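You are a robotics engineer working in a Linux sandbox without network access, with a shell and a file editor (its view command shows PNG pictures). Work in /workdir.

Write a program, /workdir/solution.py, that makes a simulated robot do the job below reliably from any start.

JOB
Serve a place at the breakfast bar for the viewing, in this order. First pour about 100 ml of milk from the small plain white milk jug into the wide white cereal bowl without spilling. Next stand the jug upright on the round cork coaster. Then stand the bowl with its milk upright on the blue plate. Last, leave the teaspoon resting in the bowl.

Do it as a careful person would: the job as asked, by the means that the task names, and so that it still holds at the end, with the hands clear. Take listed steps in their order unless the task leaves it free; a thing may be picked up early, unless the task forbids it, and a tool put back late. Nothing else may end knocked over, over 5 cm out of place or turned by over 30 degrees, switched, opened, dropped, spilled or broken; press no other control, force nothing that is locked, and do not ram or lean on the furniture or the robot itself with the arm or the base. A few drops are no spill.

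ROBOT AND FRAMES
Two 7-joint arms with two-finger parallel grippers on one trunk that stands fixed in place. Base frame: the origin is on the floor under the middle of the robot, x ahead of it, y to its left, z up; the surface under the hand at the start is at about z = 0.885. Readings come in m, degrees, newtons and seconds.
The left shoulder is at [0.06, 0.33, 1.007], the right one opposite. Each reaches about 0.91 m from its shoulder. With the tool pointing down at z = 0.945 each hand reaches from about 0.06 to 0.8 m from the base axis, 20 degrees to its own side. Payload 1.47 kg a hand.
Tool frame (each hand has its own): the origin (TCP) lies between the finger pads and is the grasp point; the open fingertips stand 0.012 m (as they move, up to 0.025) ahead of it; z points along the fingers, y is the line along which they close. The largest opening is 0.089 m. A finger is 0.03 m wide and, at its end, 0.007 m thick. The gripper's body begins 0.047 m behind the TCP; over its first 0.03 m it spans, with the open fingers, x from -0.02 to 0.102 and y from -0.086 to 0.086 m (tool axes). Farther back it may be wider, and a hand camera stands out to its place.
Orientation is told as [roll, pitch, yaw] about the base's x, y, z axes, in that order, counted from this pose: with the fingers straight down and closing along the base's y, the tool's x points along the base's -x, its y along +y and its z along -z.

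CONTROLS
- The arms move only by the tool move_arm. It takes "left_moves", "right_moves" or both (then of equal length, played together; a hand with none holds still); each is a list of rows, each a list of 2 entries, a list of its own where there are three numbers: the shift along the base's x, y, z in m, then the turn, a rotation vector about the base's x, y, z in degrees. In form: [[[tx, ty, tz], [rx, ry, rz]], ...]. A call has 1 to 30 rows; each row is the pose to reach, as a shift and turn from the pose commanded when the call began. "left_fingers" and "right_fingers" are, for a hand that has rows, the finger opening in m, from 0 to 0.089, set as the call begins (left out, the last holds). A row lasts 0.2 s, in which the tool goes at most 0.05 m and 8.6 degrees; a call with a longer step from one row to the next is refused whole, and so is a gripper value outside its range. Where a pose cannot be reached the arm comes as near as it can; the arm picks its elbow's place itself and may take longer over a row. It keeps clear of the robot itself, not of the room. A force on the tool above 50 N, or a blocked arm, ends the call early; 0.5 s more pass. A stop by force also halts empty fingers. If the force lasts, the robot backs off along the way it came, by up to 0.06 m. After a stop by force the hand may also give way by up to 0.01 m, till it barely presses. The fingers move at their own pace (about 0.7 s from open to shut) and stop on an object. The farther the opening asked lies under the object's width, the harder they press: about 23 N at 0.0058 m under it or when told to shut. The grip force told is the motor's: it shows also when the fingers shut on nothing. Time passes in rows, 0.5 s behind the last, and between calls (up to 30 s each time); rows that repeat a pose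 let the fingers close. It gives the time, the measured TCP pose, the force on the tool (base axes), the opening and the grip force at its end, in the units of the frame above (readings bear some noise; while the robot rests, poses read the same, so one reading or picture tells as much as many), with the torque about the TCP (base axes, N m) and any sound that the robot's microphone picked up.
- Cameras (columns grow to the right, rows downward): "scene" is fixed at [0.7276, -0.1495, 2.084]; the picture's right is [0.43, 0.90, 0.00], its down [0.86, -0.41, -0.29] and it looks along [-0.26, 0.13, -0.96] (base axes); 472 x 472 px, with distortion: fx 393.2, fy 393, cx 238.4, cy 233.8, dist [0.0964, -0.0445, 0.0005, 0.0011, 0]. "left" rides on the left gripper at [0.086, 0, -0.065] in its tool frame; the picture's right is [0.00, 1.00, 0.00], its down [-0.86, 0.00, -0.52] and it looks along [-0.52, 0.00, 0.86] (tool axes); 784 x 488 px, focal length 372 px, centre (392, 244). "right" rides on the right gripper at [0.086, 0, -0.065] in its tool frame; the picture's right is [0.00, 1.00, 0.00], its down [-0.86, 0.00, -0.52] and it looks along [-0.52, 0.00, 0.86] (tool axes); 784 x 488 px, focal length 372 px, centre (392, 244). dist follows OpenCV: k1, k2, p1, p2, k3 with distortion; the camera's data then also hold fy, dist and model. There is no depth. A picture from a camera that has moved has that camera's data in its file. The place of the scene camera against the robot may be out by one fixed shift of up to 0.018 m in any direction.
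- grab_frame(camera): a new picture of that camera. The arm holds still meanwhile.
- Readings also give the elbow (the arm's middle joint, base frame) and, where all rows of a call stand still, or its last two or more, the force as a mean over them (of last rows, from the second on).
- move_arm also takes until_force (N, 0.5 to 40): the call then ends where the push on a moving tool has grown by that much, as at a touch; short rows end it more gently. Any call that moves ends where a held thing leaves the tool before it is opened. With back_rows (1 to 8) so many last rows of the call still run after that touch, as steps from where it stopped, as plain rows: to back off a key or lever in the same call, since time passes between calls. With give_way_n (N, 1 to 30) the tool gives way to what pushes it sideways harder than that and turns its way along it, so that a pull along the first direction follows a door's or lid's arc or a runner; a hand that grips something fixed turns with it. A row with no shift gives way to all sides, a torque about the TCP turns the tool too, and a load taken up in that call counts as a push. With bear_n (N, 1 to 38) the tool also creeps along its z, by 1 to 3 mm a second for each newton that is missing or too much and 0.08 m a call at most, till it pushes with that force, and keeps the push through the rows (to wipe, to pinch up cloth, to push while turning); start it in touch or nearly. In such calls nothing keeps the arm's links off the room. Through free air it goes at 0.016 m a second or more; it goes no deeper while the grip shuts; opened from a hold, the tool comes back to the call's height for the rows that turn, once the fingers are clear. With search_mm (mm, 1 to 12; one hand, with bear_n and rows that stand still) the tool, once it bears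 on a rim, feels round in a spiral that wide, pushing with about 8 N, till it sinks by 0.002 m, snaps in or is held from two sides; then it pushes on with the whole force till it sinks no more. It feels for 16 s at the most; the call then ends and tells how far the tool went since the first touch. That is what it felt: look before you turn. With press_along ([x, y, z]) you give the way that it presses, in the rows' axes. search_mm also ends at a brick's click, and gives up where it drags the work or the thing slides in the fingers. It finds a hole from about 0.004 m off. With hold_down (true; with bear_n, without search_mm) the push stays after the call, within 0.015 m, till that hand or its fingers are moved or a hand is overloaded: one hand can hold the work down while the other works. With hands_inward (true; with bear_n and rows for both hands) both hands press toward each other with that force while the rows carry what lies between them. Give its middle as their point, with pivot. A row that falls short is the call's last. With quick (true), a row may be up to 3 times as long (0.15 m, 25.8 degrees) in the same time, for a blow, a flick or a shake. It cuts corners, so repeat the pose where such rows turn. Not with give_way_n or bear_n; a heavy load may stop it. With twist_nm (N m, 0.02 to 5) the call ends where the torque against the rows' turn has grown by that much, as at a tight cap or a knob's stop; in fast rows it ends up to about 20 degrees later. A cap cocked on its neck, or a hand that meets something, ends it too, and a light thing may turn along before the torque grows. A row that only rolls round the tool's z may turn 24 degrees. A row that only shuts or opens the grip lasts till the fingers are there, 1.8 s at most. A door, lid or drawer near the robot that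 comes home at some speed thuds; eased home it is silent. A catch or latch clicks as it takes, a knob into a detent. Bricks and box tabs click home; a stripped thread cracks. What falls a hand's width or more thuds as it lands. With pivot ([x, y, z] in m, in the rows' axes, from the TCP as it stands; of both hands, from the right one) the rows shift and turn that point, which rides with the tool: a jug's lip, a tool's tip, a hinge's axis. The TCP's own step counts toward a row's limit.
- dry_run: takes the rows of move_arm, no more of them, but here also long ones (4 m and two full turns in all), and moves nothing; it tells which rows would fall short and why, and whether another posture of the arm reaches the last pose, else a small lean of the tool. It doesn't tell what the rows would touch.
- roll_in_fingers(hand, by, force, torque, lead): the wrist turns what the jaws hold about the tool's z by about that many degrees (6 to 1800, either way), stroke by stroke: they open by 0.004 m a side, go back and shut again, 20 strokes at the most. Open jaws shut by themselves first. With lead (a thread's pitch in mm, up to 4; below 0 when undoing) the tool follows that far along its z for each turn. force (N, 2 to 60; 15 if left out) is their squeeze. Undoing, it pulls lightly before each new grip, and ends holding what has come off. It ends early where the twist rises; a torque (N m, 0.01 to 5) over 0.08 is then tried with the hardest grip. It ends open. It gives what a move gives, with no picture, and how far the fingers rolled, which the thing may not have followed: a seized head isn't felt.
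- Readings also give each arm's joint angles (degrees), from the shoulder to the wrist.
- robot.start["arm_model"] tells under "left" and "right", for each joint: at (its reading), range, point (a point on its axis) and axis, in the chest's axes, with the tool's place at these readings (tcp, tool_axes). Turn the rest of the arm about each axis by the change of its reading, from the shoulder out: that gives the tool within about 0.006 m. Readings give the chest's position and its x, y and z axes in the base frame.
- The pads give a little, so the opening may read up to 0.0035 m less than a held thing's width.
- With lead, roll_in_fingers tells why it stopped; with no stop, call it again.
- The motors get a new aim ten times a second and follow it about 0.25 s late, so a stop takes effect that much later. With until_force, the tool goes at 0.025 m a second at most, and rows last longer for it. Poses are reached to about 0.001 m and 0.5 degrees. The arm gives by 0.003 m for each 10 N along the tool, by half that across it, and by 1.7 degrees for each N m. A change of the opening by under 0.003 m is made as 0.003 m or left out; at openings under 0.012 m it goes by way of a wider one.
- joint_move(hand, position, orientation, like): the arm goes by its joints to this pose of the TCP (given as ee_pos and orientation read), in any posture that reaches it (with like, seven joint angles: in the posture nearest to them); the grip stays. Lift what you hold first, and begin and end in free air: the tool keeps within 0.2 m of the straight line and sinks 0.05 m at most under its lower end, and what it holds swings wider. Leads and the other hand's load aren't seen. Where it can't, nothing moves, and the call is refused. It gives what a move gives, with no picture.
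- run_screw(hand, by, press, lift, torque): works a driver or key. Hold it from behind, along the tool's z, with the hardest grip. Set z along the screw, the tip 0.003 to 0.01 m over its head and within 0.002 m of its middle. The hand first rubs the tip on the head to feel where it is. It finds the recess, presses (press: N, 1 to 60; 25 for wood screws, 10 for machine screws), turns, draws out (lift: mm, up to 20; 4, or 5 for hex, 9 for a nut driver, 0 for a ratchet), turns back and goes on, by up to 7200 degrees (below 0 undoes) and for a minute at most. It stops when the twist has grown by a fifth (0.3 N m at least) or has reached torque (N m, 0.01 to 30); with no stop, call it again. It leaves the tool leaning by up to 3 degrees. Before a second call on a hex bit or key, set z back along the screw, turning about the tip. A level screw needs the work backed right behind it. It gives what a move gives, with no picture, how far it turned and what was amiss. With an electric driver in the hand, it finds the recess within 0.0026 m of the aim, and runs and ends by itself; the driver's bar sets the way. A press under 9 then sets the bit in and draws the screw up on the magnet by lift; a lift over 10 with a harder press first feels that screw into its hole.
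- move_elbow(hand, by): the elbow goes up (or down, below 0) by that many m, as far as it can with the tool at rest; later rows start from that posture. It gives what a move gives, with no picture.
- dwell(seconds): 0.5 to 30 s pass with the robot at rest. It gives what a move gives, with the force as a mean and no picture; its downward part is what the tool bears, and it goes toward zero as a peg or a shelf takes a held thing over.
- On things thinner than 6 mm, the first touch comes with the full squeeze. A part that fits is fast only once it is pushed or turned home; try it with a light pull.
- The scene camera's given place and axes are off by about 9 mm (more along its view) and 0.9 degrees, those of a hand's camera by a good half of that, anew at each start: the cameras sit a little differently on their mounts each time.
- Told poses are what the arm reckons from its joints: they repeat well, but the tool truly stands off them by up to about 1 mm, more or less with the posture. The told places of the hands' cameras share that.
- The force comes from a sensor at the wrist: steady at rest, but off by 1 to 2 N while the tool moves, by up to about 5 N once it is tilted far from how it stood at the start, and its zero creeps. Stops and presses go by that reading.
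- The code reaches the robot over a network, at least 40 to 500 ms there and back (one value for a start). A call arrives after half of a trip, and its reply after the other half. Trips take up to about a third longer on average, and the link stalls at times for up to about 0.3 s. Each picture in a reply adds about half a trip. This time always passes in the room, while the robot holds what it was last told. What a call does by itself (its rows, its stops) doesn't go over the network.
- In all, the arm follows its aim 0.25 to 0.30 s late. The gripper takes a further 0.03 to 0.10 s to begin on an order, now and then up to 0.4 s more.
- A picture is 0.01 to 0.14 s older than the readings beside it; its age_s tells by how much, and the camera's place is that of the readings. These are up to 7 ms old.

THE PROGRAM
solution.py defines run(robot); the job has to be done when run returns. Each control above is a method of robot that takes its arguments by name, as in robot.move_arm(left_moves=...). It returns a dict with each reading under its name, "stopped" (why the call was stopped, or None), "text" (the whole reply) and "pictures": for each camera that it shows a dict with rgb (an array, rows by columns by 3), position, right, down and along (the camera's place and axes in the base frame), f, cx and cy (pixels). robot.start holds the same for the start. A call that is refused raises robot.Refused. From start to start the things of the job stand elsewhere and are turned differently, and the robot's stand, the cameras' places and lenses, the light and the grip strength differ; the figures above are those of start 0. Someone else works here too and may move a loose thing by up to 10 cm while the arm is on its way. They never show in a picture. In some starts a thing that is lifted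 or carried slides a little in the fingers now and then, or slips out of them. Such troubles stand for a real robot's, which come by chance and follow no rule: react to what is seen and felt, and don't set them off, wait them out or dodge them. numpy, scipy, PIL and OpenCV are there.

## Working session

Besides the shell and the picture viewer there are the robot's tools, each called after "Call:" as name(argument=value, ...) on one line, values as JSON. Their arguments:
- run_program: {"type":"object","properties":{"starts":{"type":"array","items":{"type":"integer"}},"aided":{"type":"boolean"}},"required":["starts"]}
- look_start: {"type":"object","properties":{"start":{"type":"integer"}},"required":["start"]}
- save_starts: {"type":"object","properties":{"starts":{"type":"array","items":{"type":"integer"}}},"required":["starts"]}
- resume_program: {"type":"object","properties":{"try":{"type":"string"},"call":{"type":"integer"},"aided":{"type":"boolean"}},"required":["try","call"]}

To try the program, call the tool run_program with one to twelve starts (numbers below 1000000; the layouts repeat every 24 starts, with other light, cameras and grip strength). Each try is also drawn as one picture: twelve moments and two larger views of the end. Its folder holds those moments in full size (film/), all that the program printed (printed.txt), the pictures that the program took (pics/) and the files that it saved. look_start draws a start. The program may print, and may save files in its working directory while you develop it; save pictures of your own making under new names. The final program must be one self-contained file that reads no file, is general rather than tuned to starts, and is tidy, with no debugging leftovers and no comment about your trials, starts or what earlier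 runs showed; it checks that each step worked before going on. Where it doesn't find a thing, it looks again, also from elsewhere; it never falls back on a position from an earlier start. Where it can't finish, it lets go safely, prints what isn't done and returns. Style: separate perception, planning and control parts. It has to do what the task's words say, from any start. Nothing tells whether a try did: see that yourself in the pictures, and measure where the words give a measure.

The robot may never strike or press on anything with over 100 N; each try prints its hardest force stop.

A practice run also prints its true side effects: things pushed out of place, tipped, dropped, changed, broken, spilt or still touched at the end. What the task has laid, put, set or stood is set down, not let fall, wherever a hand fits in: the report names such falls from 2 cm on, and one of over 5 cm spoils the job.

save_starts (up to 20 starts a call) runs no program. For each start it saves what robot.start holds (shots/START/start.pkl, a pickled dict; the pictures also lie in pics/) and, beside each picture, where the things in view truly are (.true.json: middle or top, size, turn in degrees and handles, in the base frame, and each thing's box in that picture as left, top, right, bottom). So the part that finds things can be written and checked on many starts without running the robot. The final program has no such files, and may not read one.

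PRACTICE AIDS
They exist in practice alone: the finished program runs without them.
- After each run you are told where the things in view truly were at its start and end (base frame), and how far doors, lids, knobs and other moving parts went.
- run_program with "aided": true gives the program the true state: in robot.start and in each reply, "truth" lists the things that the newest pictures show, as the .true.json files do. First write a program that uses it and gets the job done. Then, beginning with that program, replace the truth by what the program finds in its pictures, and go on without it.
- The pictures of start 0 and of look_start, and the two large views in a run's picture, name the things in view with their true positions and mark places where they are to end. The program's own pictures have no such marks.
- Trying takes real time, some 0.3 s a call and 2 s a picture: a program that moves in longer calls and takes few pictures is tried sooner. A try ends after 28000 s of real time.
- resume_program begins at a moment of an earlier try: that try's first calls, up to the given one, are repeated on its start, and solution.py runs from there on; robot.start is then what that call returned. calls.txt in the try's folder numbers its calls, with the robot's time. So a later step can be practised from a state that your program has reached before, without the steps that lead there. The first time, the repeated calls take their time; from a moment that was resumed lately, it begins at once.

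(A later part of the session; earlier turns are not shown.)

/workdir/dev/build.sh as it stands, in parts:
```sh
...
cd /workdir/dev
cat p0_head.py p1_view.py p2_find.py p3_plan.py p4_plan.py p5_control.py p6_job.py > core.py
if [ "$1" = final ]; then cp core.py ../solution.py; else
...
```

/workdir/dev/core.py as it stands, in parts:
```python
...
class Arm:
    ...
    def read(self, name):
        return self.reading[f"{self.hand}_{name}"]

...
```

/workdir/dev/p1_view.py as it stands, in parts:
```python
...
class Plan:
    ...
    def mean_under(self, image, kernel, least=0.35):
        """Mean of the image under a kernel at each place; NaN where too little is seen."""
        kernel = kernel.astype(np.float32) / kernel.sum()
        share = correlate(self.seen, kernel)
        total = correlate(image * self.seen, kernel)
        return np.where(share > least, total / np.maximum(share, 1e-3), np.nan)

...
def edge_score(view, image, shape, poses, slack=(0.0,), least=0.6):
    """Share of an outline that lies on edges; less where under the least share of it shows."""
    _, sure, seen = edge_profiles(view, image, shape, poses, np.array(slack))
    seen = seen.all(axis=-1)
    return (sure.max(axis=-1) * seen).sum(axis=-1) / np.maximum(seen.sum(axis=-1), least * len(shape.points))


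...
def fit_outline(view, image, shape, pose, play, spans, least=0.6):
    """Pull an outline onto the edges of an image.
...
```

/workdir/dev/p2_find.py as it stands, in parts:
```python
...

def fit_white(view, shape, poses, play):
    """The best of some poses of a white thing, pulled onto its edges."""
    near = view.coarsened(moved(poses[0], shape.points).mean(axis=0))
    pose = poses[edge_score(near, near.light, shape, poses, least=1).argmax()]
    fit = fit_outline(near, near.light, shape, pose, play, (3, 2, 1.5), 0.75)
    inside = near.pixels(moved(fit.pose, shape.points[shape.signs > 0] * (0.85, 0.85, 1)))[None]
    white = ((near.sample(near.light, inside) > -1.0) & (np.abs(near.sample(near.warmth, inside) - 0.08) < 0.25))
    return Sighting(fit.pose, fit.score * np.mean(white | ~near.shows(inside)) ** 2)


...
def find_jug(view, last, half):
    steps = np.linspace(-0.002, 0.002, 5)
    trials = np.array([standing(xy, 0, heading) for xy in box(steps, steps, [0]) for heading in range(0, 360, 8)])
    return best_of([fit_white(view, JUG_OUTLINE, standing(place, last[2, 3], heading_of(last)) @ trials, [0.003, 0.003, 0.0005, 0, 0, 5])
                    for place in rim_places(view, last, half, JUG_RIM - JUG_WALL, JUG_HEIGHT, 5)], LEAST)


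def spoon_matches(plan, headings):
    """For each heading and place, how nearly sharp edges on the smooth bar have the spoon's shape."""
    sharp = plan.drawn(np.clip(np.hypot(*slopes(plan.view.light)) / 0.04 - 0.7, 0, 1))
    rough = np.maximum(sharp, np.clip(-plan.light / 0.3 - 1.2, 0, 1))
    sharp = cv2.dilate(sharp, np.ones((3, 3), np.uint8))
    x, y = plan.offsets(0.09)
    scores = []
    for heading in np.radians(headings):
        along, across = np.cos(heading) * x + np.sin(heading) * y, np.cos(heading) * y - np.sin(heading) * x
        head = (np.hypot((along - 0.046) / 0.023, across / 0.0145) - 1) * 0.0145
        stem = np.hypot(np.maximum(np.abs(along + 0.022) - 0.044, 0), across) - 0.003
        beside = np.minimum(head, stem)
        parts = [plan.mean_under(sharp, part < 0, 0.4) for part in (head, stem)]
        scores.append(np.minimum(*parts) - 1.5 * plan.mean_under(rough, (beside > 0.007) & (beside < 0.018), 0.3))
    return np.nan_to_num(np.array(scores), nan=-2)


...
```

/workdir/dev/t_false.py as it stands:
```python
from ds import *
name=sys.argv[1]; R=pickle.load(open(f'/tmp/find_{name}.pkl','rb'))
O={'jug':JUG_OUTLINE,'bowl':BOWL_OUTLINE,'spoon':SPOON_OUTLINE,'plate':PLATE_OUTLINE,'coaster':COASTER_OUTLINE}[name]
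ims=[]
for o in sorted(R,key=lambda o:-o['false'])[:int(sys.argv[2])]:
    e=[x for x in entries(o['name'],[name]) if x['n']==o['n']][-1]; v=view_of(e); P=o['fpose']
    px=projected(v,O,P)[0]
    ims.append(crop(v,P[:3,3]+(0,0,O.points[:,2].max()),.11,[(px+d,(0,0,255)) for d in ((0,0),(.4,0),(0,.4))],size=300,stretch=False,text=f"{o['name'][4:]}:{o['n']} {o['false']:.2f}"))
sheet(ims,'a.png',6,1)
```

View /workdir/pics/a.png

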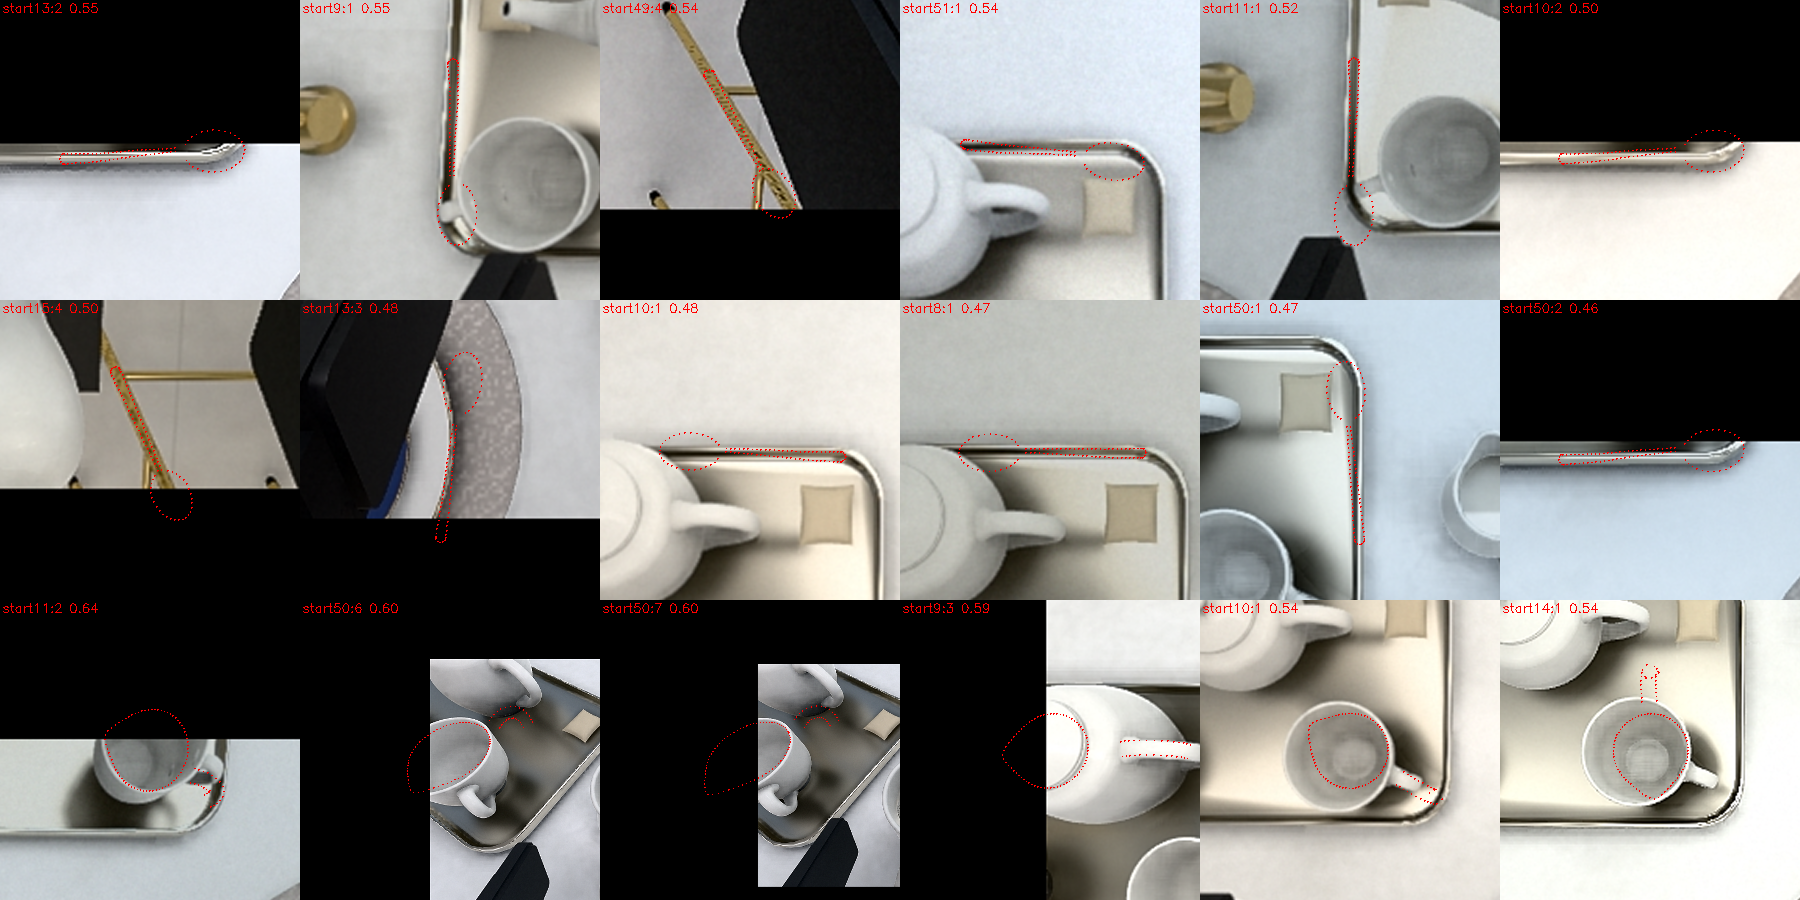

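```bash
cd /workdir/dev; python3 - <<'E'
s=open('p2_find.py').read()
s=s.replace('''        scores.append(np.minimum(*parts) - 1.5 * plan.mean_under(rough, (beside > 0.007) & (beside < 0.018), 0.3))''','''        around = (beside > 0.007) * (beside < 0.018) * (1 + 8 * (np.abs(across) < 0.005))
        scores.append(np.minimum(*parts) - 1.5 * plan.mean_under(rough, around, 0.3))''')
s=s.replace('''def fit_white(view, shape, poses, play):''','''def fit_white(view, shape, poses, play, gain=1.0):''').replace('''    pose = poses[edge_score(near, near.light, shape, poses, least=1).argmax()]
    fit = fit_outline(near, near.light, shape, pose, play, (3, 2, 1.5), 0.75)''','''    pose = poses[edge_score(near, gain * near.light, shape, poses, least=1).argmax()]
    fit = fit_outline(near, gain * near.light, shape, pose, play, (3, 2, 1.5), 0.75)''').replace("[0.003, 0.003, 0.0005, 0, 0, 5])","[0.003, 0.003, 0.0005, 0, 0, 5], 0.5)")
open('p2_find.py','w').write(s)
E
for n in jug spoon; do echo == $n; python3 t_find.py $n; done
```

```text
== jug
survey 64 ok 32 time 0.35 err med [1.2 1.7 0.9] max [ 8.   6.1 10.3] score pct [0.55 0.65 0.78 0.83]
  lowest ok: 009_start52:1 vis1.00 s0.55 [ 0.1  3.1 -2.4]; 009_start48:1 vis1.00 s0.65 [-1.  -4.3 -1.3]; 008_start48:1 vis1.00 s0.65 [-1.  -4.3 -1.3]; 010_start15:3 vis0.80 s0.70 [-0.9 -0.1  1.6]; 009_start54:3 vis1.00 s0.71 [ 1.6 -3.   1.1]
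  missed: 
  top false: 010_start11:2 0.56 [0.57 0.13]; 010_start9:3 0.54 [0.7  0.29]; 010_start9:1 0.52 [0.58 0.62]; 008_start48:2 0.50 [ 0.17 -0.11]; 010_start10:1 0.50 [0.65 0.29]; 010_start8:1 0.48 [0.6 0.3]
  per run best true/false: 0.87/0.50 0.87/0.44 0.88/0.46 0.95/0.42 0.79/0.47 0.86/0.40 0.81/0.41 0.84/0.43 0.79/0.50 0.84/0.56 0.79/0.36 0.88/0.44 0.91/0.46 0.85/0.34 0.88/0.48 0.86/0.54
close 48 ok 48 time 0.22 err med [0.8 0.6 0.7] max [2.5 2.6 9.6] score pct [0.65 0.74 0.78 0.84]
  lowest ok: 009_start55:8 vis1.00 s0.65 [-0.4  0.8 -9.6]; 009_start52:8 vis0.99 s0.73 [-0.2 -0.2  0.4]; 009_start55:6 vis1.00 s0.74 [-1.   2.5 -0.1]; 009_start55:5 vis1.00 s0.75 [-1.6  2.1  0.1]; 009_start55:13 vis0.59 s0.75 [-0.7 -0.1 -1.5]
  missed: 
  top false: 009_start50:7 0.57 [0.66 0.26]; 009_start50:6 0.57 [0.65 0.26]; 009_start54:5 0.33 [0.86 0.12]; 009_start55:5 0.33 [0.84 0.1 ]; 009_start52:6 0.32 [ 0.9  -0.23]; 009_start52:5 0.32 [ 0.88 -0.24]
== spoon
survey 64 ok 19 time 1.21 err med [1.7 1.5 0.6] max [4.9 5.2 2.5] score pct [0.56 0.57 0.63 0.7 ]
  lowest ok: 010_start9:2 vis1.00 s0.56 [-2.8 -0.1  0.2]; 010_start10:2 vis1.00 s0.58 [-2.1  0.5  1.3]; 010_start12:3 vis0.85 s0.58 [0.1 4.6 1.2]; 010_start15:2 vis1.00 s0.61 [-1.3  5.2  2.5]; 009_start52:1 vis1.00 s0.62 [-0.3  4.2 -1.6]
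  missed: 009_start50:1 vis0.65 s0.47 [ 361.1 -134.7  -80.6]; 009_start54:1 vis0.35 s0.47 [ 390.  -203.8  113.5]; 009_start55:3 vis0.45 s0.37 [-170.2 -269.4 -151.6]; 010_start10:3 vis0.35 s0.37 [   5.1 -371.1  116.2]; 010_start14:1 vis0.50 s0.49 [ 513.4 -162.5  -52.1]; 010_start9:3 vis0.50 s0.34 [   8.9 -434.4 -134.6]
  top false: 010_start11:1 0.53 [0.77 0.31]; 010_start8:1 0.51 [0.77 0.33]; 010_start9:1 0.51 [0.61 0.48]; 009_start49:4 0.51 [-0.   -0.52]; 010_start14:1 0.49 [0.88 0.26]; 008_start51:1 0.49 [0.88 0.27]
  per run best true/false: 0.72/0.44 0.67/0.49 0.68/0.44 0.73/0.51 0.67/0.47 0.62/0.42 0.72/0.47 0.78/0.38 0.70/0.47 0.70/0.53 0.83/0.42 0.73/0.47 0.72/0.49 0.61/0.48 0.65/0.51 0.79/0.51
close 28 ok 28 time 0.4 err med [0.5 1.4 0.5] max [6.3 2.9 0.8] score pct [0.51 0.55 0.66 0.71]
  lowest ok: 009_start49:29 vis0.95 s0.51 [-0.3 -1.6  0.8]; 009_start54:33 vis0.55 s0.54 [-6.3  1.7  0.8]; 009_start55:34 vis1.00 s0.58 [1.1 0.4 0.1]; 009_start50:29 vis0.85 s0.59 [ 0.1 -0.2  0.5]; 009_start50:26 vis1.00 s0.64 [-0.   1.1 -0.2]
  missed: 
  top false: 009_start49:27 0.44 [0.28 0.68]; 009_start50:26 0.39 [0.58 0.35]; 008_start51:26 0.39 [0.42 0.52]; 008_start51:27 0.35 [0.43 0.52]; 009_start55:32 0.35 [0.7 0.2]; 009_start55:31 0.34 [0.61 0.34]
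```

```bash
cd /workdir/dev; python3 - <<'E'
s=open('p2_find.py').read()
s=s.replace('''        parts = [plan.mean_under(sharp, part < 0, 0.4) for part in (head, stem)]
''','''        parts = [plan.mean_under(sharp, part, 0.3)
                 for part in (stem < 0, (head < 0.002) & (across > 0.009), (head < 0.002) & (across < -0.009))]
''').replace("np.minimum(*parts) - 1.5","np.min(parts, axis=0) - 1.5")
open('p2_find.py','w').write(s)
E
for n in spoon; do echo == $n; python3 t_find.py $n; done; python3 t_false.py spoon 6
```

```text
== spoon
survey 64 ok 20 time 1.4 err med [1.5 2.2 0.5] max [ 4.9 12.6  2.5] score pct [0.34 0.55 0.61 0.67]
  lowest ok: 009_start55:3 vis0.45 s0.34 [  0.8 -12.6   0. ]; 010_start9:2 vis1.00 s0.56 [-2.8 -0.1  0.2]; 010_start10:2 vis1.00 s0.58 [-2.1  0.5  1.3]; 010_start12:3 vis0.85 s0.58 [0.1 4.6 1.2]; 010_start15:2 vis1.00 s0.60 [-1.6  5.3  2.5]
  missed: 009_start50:1 vis0.65 s0.37 [ 214.6  -73.1 -172.3]; 009_start54:1 vis0.35 s0.35 [314.8  50.3  12.3]; 010_start10:3 vis0.35 s0.12 [ 407.9 -488.    87.5]; 010_start14:1 vis0.50 s0.36 [353.4  98.3  56.3]; 010_start9:3 vis0.50 s0.08 [ 341.2 -260.5  -37.2]
  top false: 010_start9:1 0.47 [0.55 0.33]; 010_start8:1 0.46 [0.77 0.33]; 008_start51:1 0.45 [0.87 0.26]; 008_start48:1 0.42 [0.8  0.57]; 009_start48:1 0.42 [0.8  0.57]; 010_start11:1 0.42 [0.7  0.38]
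  per run best true/false: 0.72/0.42 0.67/0.45 0.68/0.42 0.73/0.35 0.67/0.37 0.61/0.27 0.72/0.35 0.77/0.29 0.65/0.40 0.70/0.42 0.83/0.32 0.73/0.32 0.72/0.36 0.60/0.34 0.65/0.46 0.62/0.47
close 28 ok 26 time 0.43 err med [0.5 1.3 0.4] max [4.1 3.2 0.9] score pct [0.49 0.54 0.67 0.7 ]
  lowest ok: 009_start55:34 vis1.00 s0.49 [1.1 0.3 0.1]; 009_start49:29 vis0.95 s0.51 [-0.3 -1.6  0.8]; 009_start49:28 vis1.00 s0.63 [0.5 0.2 0.3]; 009_start50:26 vis1.00 s0.64 [-0.   1.1 -0.2]; 009_start55:33 vis1.00 s0.64 [0.8 0.4 0.2]
  missed: 009_start50:29 vis0.85 s0.48 [ -0.5 -10.3   1.6]; 009_start54:33 vis0.55 s0.53 [-11.    4.1   1.4]
  top false: 009_start54:33 0.53 [0.46 0.58]; 009_start50:29 0.48 [0.38 0.36]; 009_start50:26 0.41 [0.58 0.36]; 009_start54:31 0.31 [0.75 0.63]; 009_start55:33 0.28 [0.7  0.22]; 009_start54:34 0.28 [0.68 0.53]
```

View /workdir/pics/a.png

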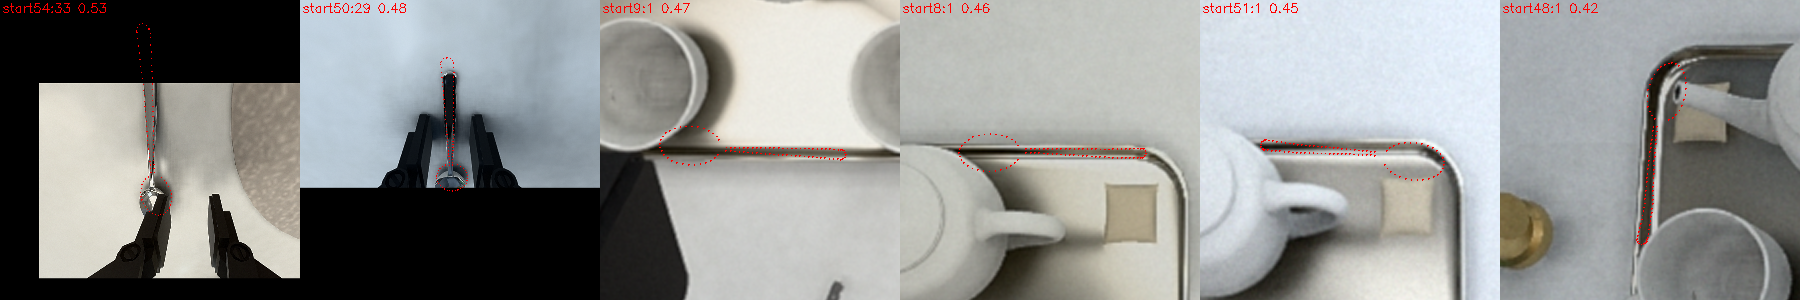

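```bash
cd /workdir/runs; for r in 008_start51 009_start48 009_start49 009_start50 009_start54 009_start55; do echo "== $r"; grep -E "PLAN jug|shut gap 0.06|WEIGHT (up|down) jug|release jug|grip jug|MILK" $r/printed.txt | sed -E 's/change \[[^]]*\] \[[^]]*\]//; s/force [0-9.]+ F \[[^]]*\]//' | cut -c1-90 | tr '\n' '|' | tr -s ' '; echo; done
```

```text
== 008_start51
[10] t=20 PLAN jug right pitch 42 skew 150 stop (0.6800,-0.1200,0.885) h-60| [19] shut gap 0.0616 z 0.9767| pic7 grip jug tilt 0 z 0.910 (0, [0.91, 1.01])| WEIGHT up jug 4.17 gap 0.0616| [27] release jug dz 0.5 gap 0.0616| WEIGHT down jug 3.96|[31] t=55 PLAN jug right pitch 42 skew 15 goal (0.4659,-0.2455,0.978) h-15| [41] shut gap 0.0616 z 0.9765| pic10 grip jug tilt 0 z 0.909 (0, [0.909, 1.01])| WEIGHT up jug 3.97 gap 0.0616| pic11 grip jug tilt 0 z 0.978 (0, [0.978, 1.078])| pic12 grip jug tilt 20 z 0.973 (20, [0.959, 1.092])| pic12 MILK 0.0 [0.0545 0.0351]| pic13 grip jug tilt 20 z 0.973 (20, [0.958, 1.092])| pic13 MILK 0.0 [0.0608 0.056 ]| pic14 grip jug tilt 20 z 0.973 (20, [0.958, 1.092])| pic14 MILK 57.2 [0.7762 0.0447]| pic15 grip jug tilt 20 z 0.973 (20, [0.958, 1.091])| pic15 MILK 109.4 [0.8059 0.0508]|[74] t=119 PLAN jug right pitch 42 skew 15 goal (0.7940,-0.2340,0.891) h-15| pic16 grip jug tilt 0 z 0.946 (0, [0.946, 1.046])| pic17 grip jug tilt 0 z 0.916 (0, [0.916, 1.017])| [84] release jug dz -0.3 gap 0.0616| WEIGHT down jug 3.01|
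== 009_start48
[10] t=23 PLAN jug right pitch 33 skew 0 goal (0.4895,-0.3180,0.978) h-30| [22] shut gap 0.0620 z 0.9736| pic9 grip jug tilt 0 z 0.909 (0, [0.91, 1.01])| WEIGHT up jug 3.73 gap 0.062| pic10 grip jug tilt 0 z 0.978 (0, [0.977, 1.078])| pic11 grip jug tilt 20 z 0.973 (20, [0.958, 1.091])| pic11 MILK 0.0 [0.1014 0.0351]| pic12 grip jug tilt 21 z 0.973 (20, [0.958, 1.092])| pic12 MILK 0.0 [0.1055 0.0351]| pic13 grip jug tilt 20 z 0.973 (20, [0.959, 1.092])| pic13 MILK 25.4 [0.6264 0.0389]| pic14 grip jug tilt 20 z 0.973 (20, [0.958, 1.091])| pic14 MILK 97.5 [0.7484 0.0496]|[55] t=105 PLAN jug right pitch 33 skew 0 goal (0.8610,0.0020,0.891) h15| pic15 grip jug tilt 0 z 0.945 (0, [0.943, 1.043])| pic16 grip jug tilt 0 z 0.916 (0, [0.913, 1.013])| [65] release jug dz 2.5 gap 0.062| WEIGHT down jug 2.83|
== 009_start49
[10] t=22 PLAN jug left pitch 43 skew -30 goal (0.4445,-0.2610,0.978) h30| [23] shut gap 0.0623 z 0.9738| pic9 grip jug tilt 0 z 0.910 (0, [0.909, 1.01])| WEIGHT up jug 4.28 gap 0.0623| pic10 grip jug tilt 0 z 0.978 (0, [0.978, 1.078])| pic11 grip jug tilt 20 z 0.973 (20, [0.96, 1.093])| pic11 MILK 0.0 [0.1027 0.0351]| pic12 grip jug tilt 20 z 0.974 (18, [0.96, 1.092])| pic12 MILK 0.0 [0.0886 0.0351]| pic13 grip jug tilt 20 z 0.974 (15, [0.96, 1.09])| pic13 MILK 23.1 [0.7392 0.0383]| pic14 grip jug tilt 20 z 0.974 (16, [0.96, 1.09])| pic14 MILK 103.4 [0.7934 0.0502]|[56] t=106 PLAN jug left pitch 43 skew -30 goal (0.6980,-0.1330,0.891) h0| pic15 grip jug tilt 0 z 0.945 (6, [0.938, 1.051])| pic16 grip jug tilt 0 z 0.917 (6, [0.909, 1.022])| [66] release jug dz 1.8 gap 0.0623| WEIGHT down jug 3.03|
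== 009_start50
[10] t=19 PLAN jug right pitch 33 skew 15 goal (0.5139,-0.2375,0.978) h-15| [22] shut gap 0.0629 z 0.9738| pic9 grip jug tilt 0 z 0.909 (0, [0.908, 1.009])| WEIGHT up jug 3.81 gap 0.0617| pic10 grip jug tilt 0 z 0.979 (0, [0.977, 1.078])| pic11 grip jug tilt 20 z 0.972 (20, [0.957, 1.091])| pic11 MILK 0.0 [0.1905 0.0351]| pic12 grip jug tilt 21 z 0.974 (21, [0.957, 1.092])| pic12 MILK 0.0 [0.1773 0.0351]| pic13 grip jug tilt 20 z 0.972 (20, [0.956, 1.091])| pic13 MILK 31.5 [0.7534 0.0403]| pic14 grip jug tilt 20 z 0.973 (20, [0.956, 1.091])| pic14 MILK 109.4 [0.8421 0.0508]|[55] t=91 PLAN jug right pitch 33 skew 15 goal (0.9210,-0.1990,0.891) h0| pic15 grip jug tilt 0 z 0.946 (0, [0.944, 1.045])| pic16 grip jug tilt 0 z 0.915 (0, [0.913, 1.014])| [65] release jug dz 1.7 gap 0.0617| WEIGHT down jug 2.84|
== 009_start54
[10] t=24 PLAN jug left pitch 33 skew 150 stop (0.5600,-0.1800,0.885) h105| [23] shut gap 0.0616 z 0.9832| pic9 grip jug tilt 0 z 0.910 (0, [0.91, 1.01])| WEIGHT up jug 3.71 gap 0.0616| [32] release jug dz 1.2 gap 0.0616| WEIGHT down jug 3.77|[36] t=81 PLAN jug right pitch 33 skew 0 goal (0.3760,-0.2955,0.978) h60| [50] shut gap 0.0624 z 0.9733| pic14 grip jug tilt 0 z 0.910 (0, [0.91, 1.01])| WEIGHT up jug 3.90 gap 0.0624| pic15 grip jug tilt 0 z 0.978 (0, [0.978, 1.079])| pic16 grip jug tilt 20 z 0.973 (20, [0.96, 1.092])| pic16 MILK 0.0 [0.067 0.0351]| pic17 grip jug tilt 20 z 0.974 (20, [0.959, 1.093])| pic17 MILK 0.0 [0.0866 0.0351]| pic18 grip jug tilt 20 z 0.972 (20, [0.958, 1.092])| pic18 MILK 34.1 [0.636 0.0409]| pic19 grip jug tilt 20 z 0.973 (20, [0.959, 1.093])| pic19 MILK 109.4 [0.7142 0.0508]|[83] t=173 PLAN jug right pitch 33 skew -0 goal (0.8820,-0.0430,0.891) h15| pic20 grip jug tilt 0 z 0.945 (0, [0.945, 1.046])| pic21 grip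 jug tilt 0 z 0.916 (0, [0.915, 1.015])| [93] release jug dz 0.8 gap 0.0619| WEIGHT down jug 2.90|
== 009_start55
[10] t=22 PLAN jug left pitch 20 skew -150 stop (0.5400,-0.1800,0.885) h105| [24] shut gap 0.0616 z 0.9838| pic9 grip jug tilt 0 z 0.909 (1, [0.909, 1.011])| WEIGHT up jug 4.18 gap 0.0616| [33] release jug dz 0.1 gap 0.0616| WEIGHT down jug 4.04|[37] t=74 PLAN jug right pitch 43 skew 0 goal (0.2195,-0.0501,0.978) h105| [51] shut gap 0.0619 z 0.9746| pic14 grip jug tilt 0 z 0.910 (0, [0.91, 1.01])| WEIGHT up jug 4.32 gap 0.0619| pic15 grip jug tilt 0 z 0.979 (0, [0.978, 1.078])| pic16 grip jug tilt 20 z 0.973 (20, [0.958, 1.091])| pic16 MILK 0.0 [0.0798 0.0354]| pic17 grip jug tilt 20 z 0.973 (20, [0.959, 1.092])| pic17 MILK 0.0 [0.081 0.0354]| pic18 grip jug tilt 20 z 0.972 (20, [0.958, 1.091])| pic18 MILK 54.1 [0.7684 0.0443]| pic19 grip jug tilt 20 z 0.972 (20, [0.958, 1.091])| pic19 MILK 111.4 [0.8122 0.051 ]|[84] t=161 PLAN jug right pitch 43 skew -0 goal (0.5890,-0.3090,0.891) h0| pic20 grip jug tilt 0 z 0.945 (0, [0.945, 1.045])| pic21 grip jug tilt 0 z 0.916 (0, [0.915, 1.016])| [94] release jug dz 0.2 gap 0.0619| WEIGHT down jug 3.03|
```

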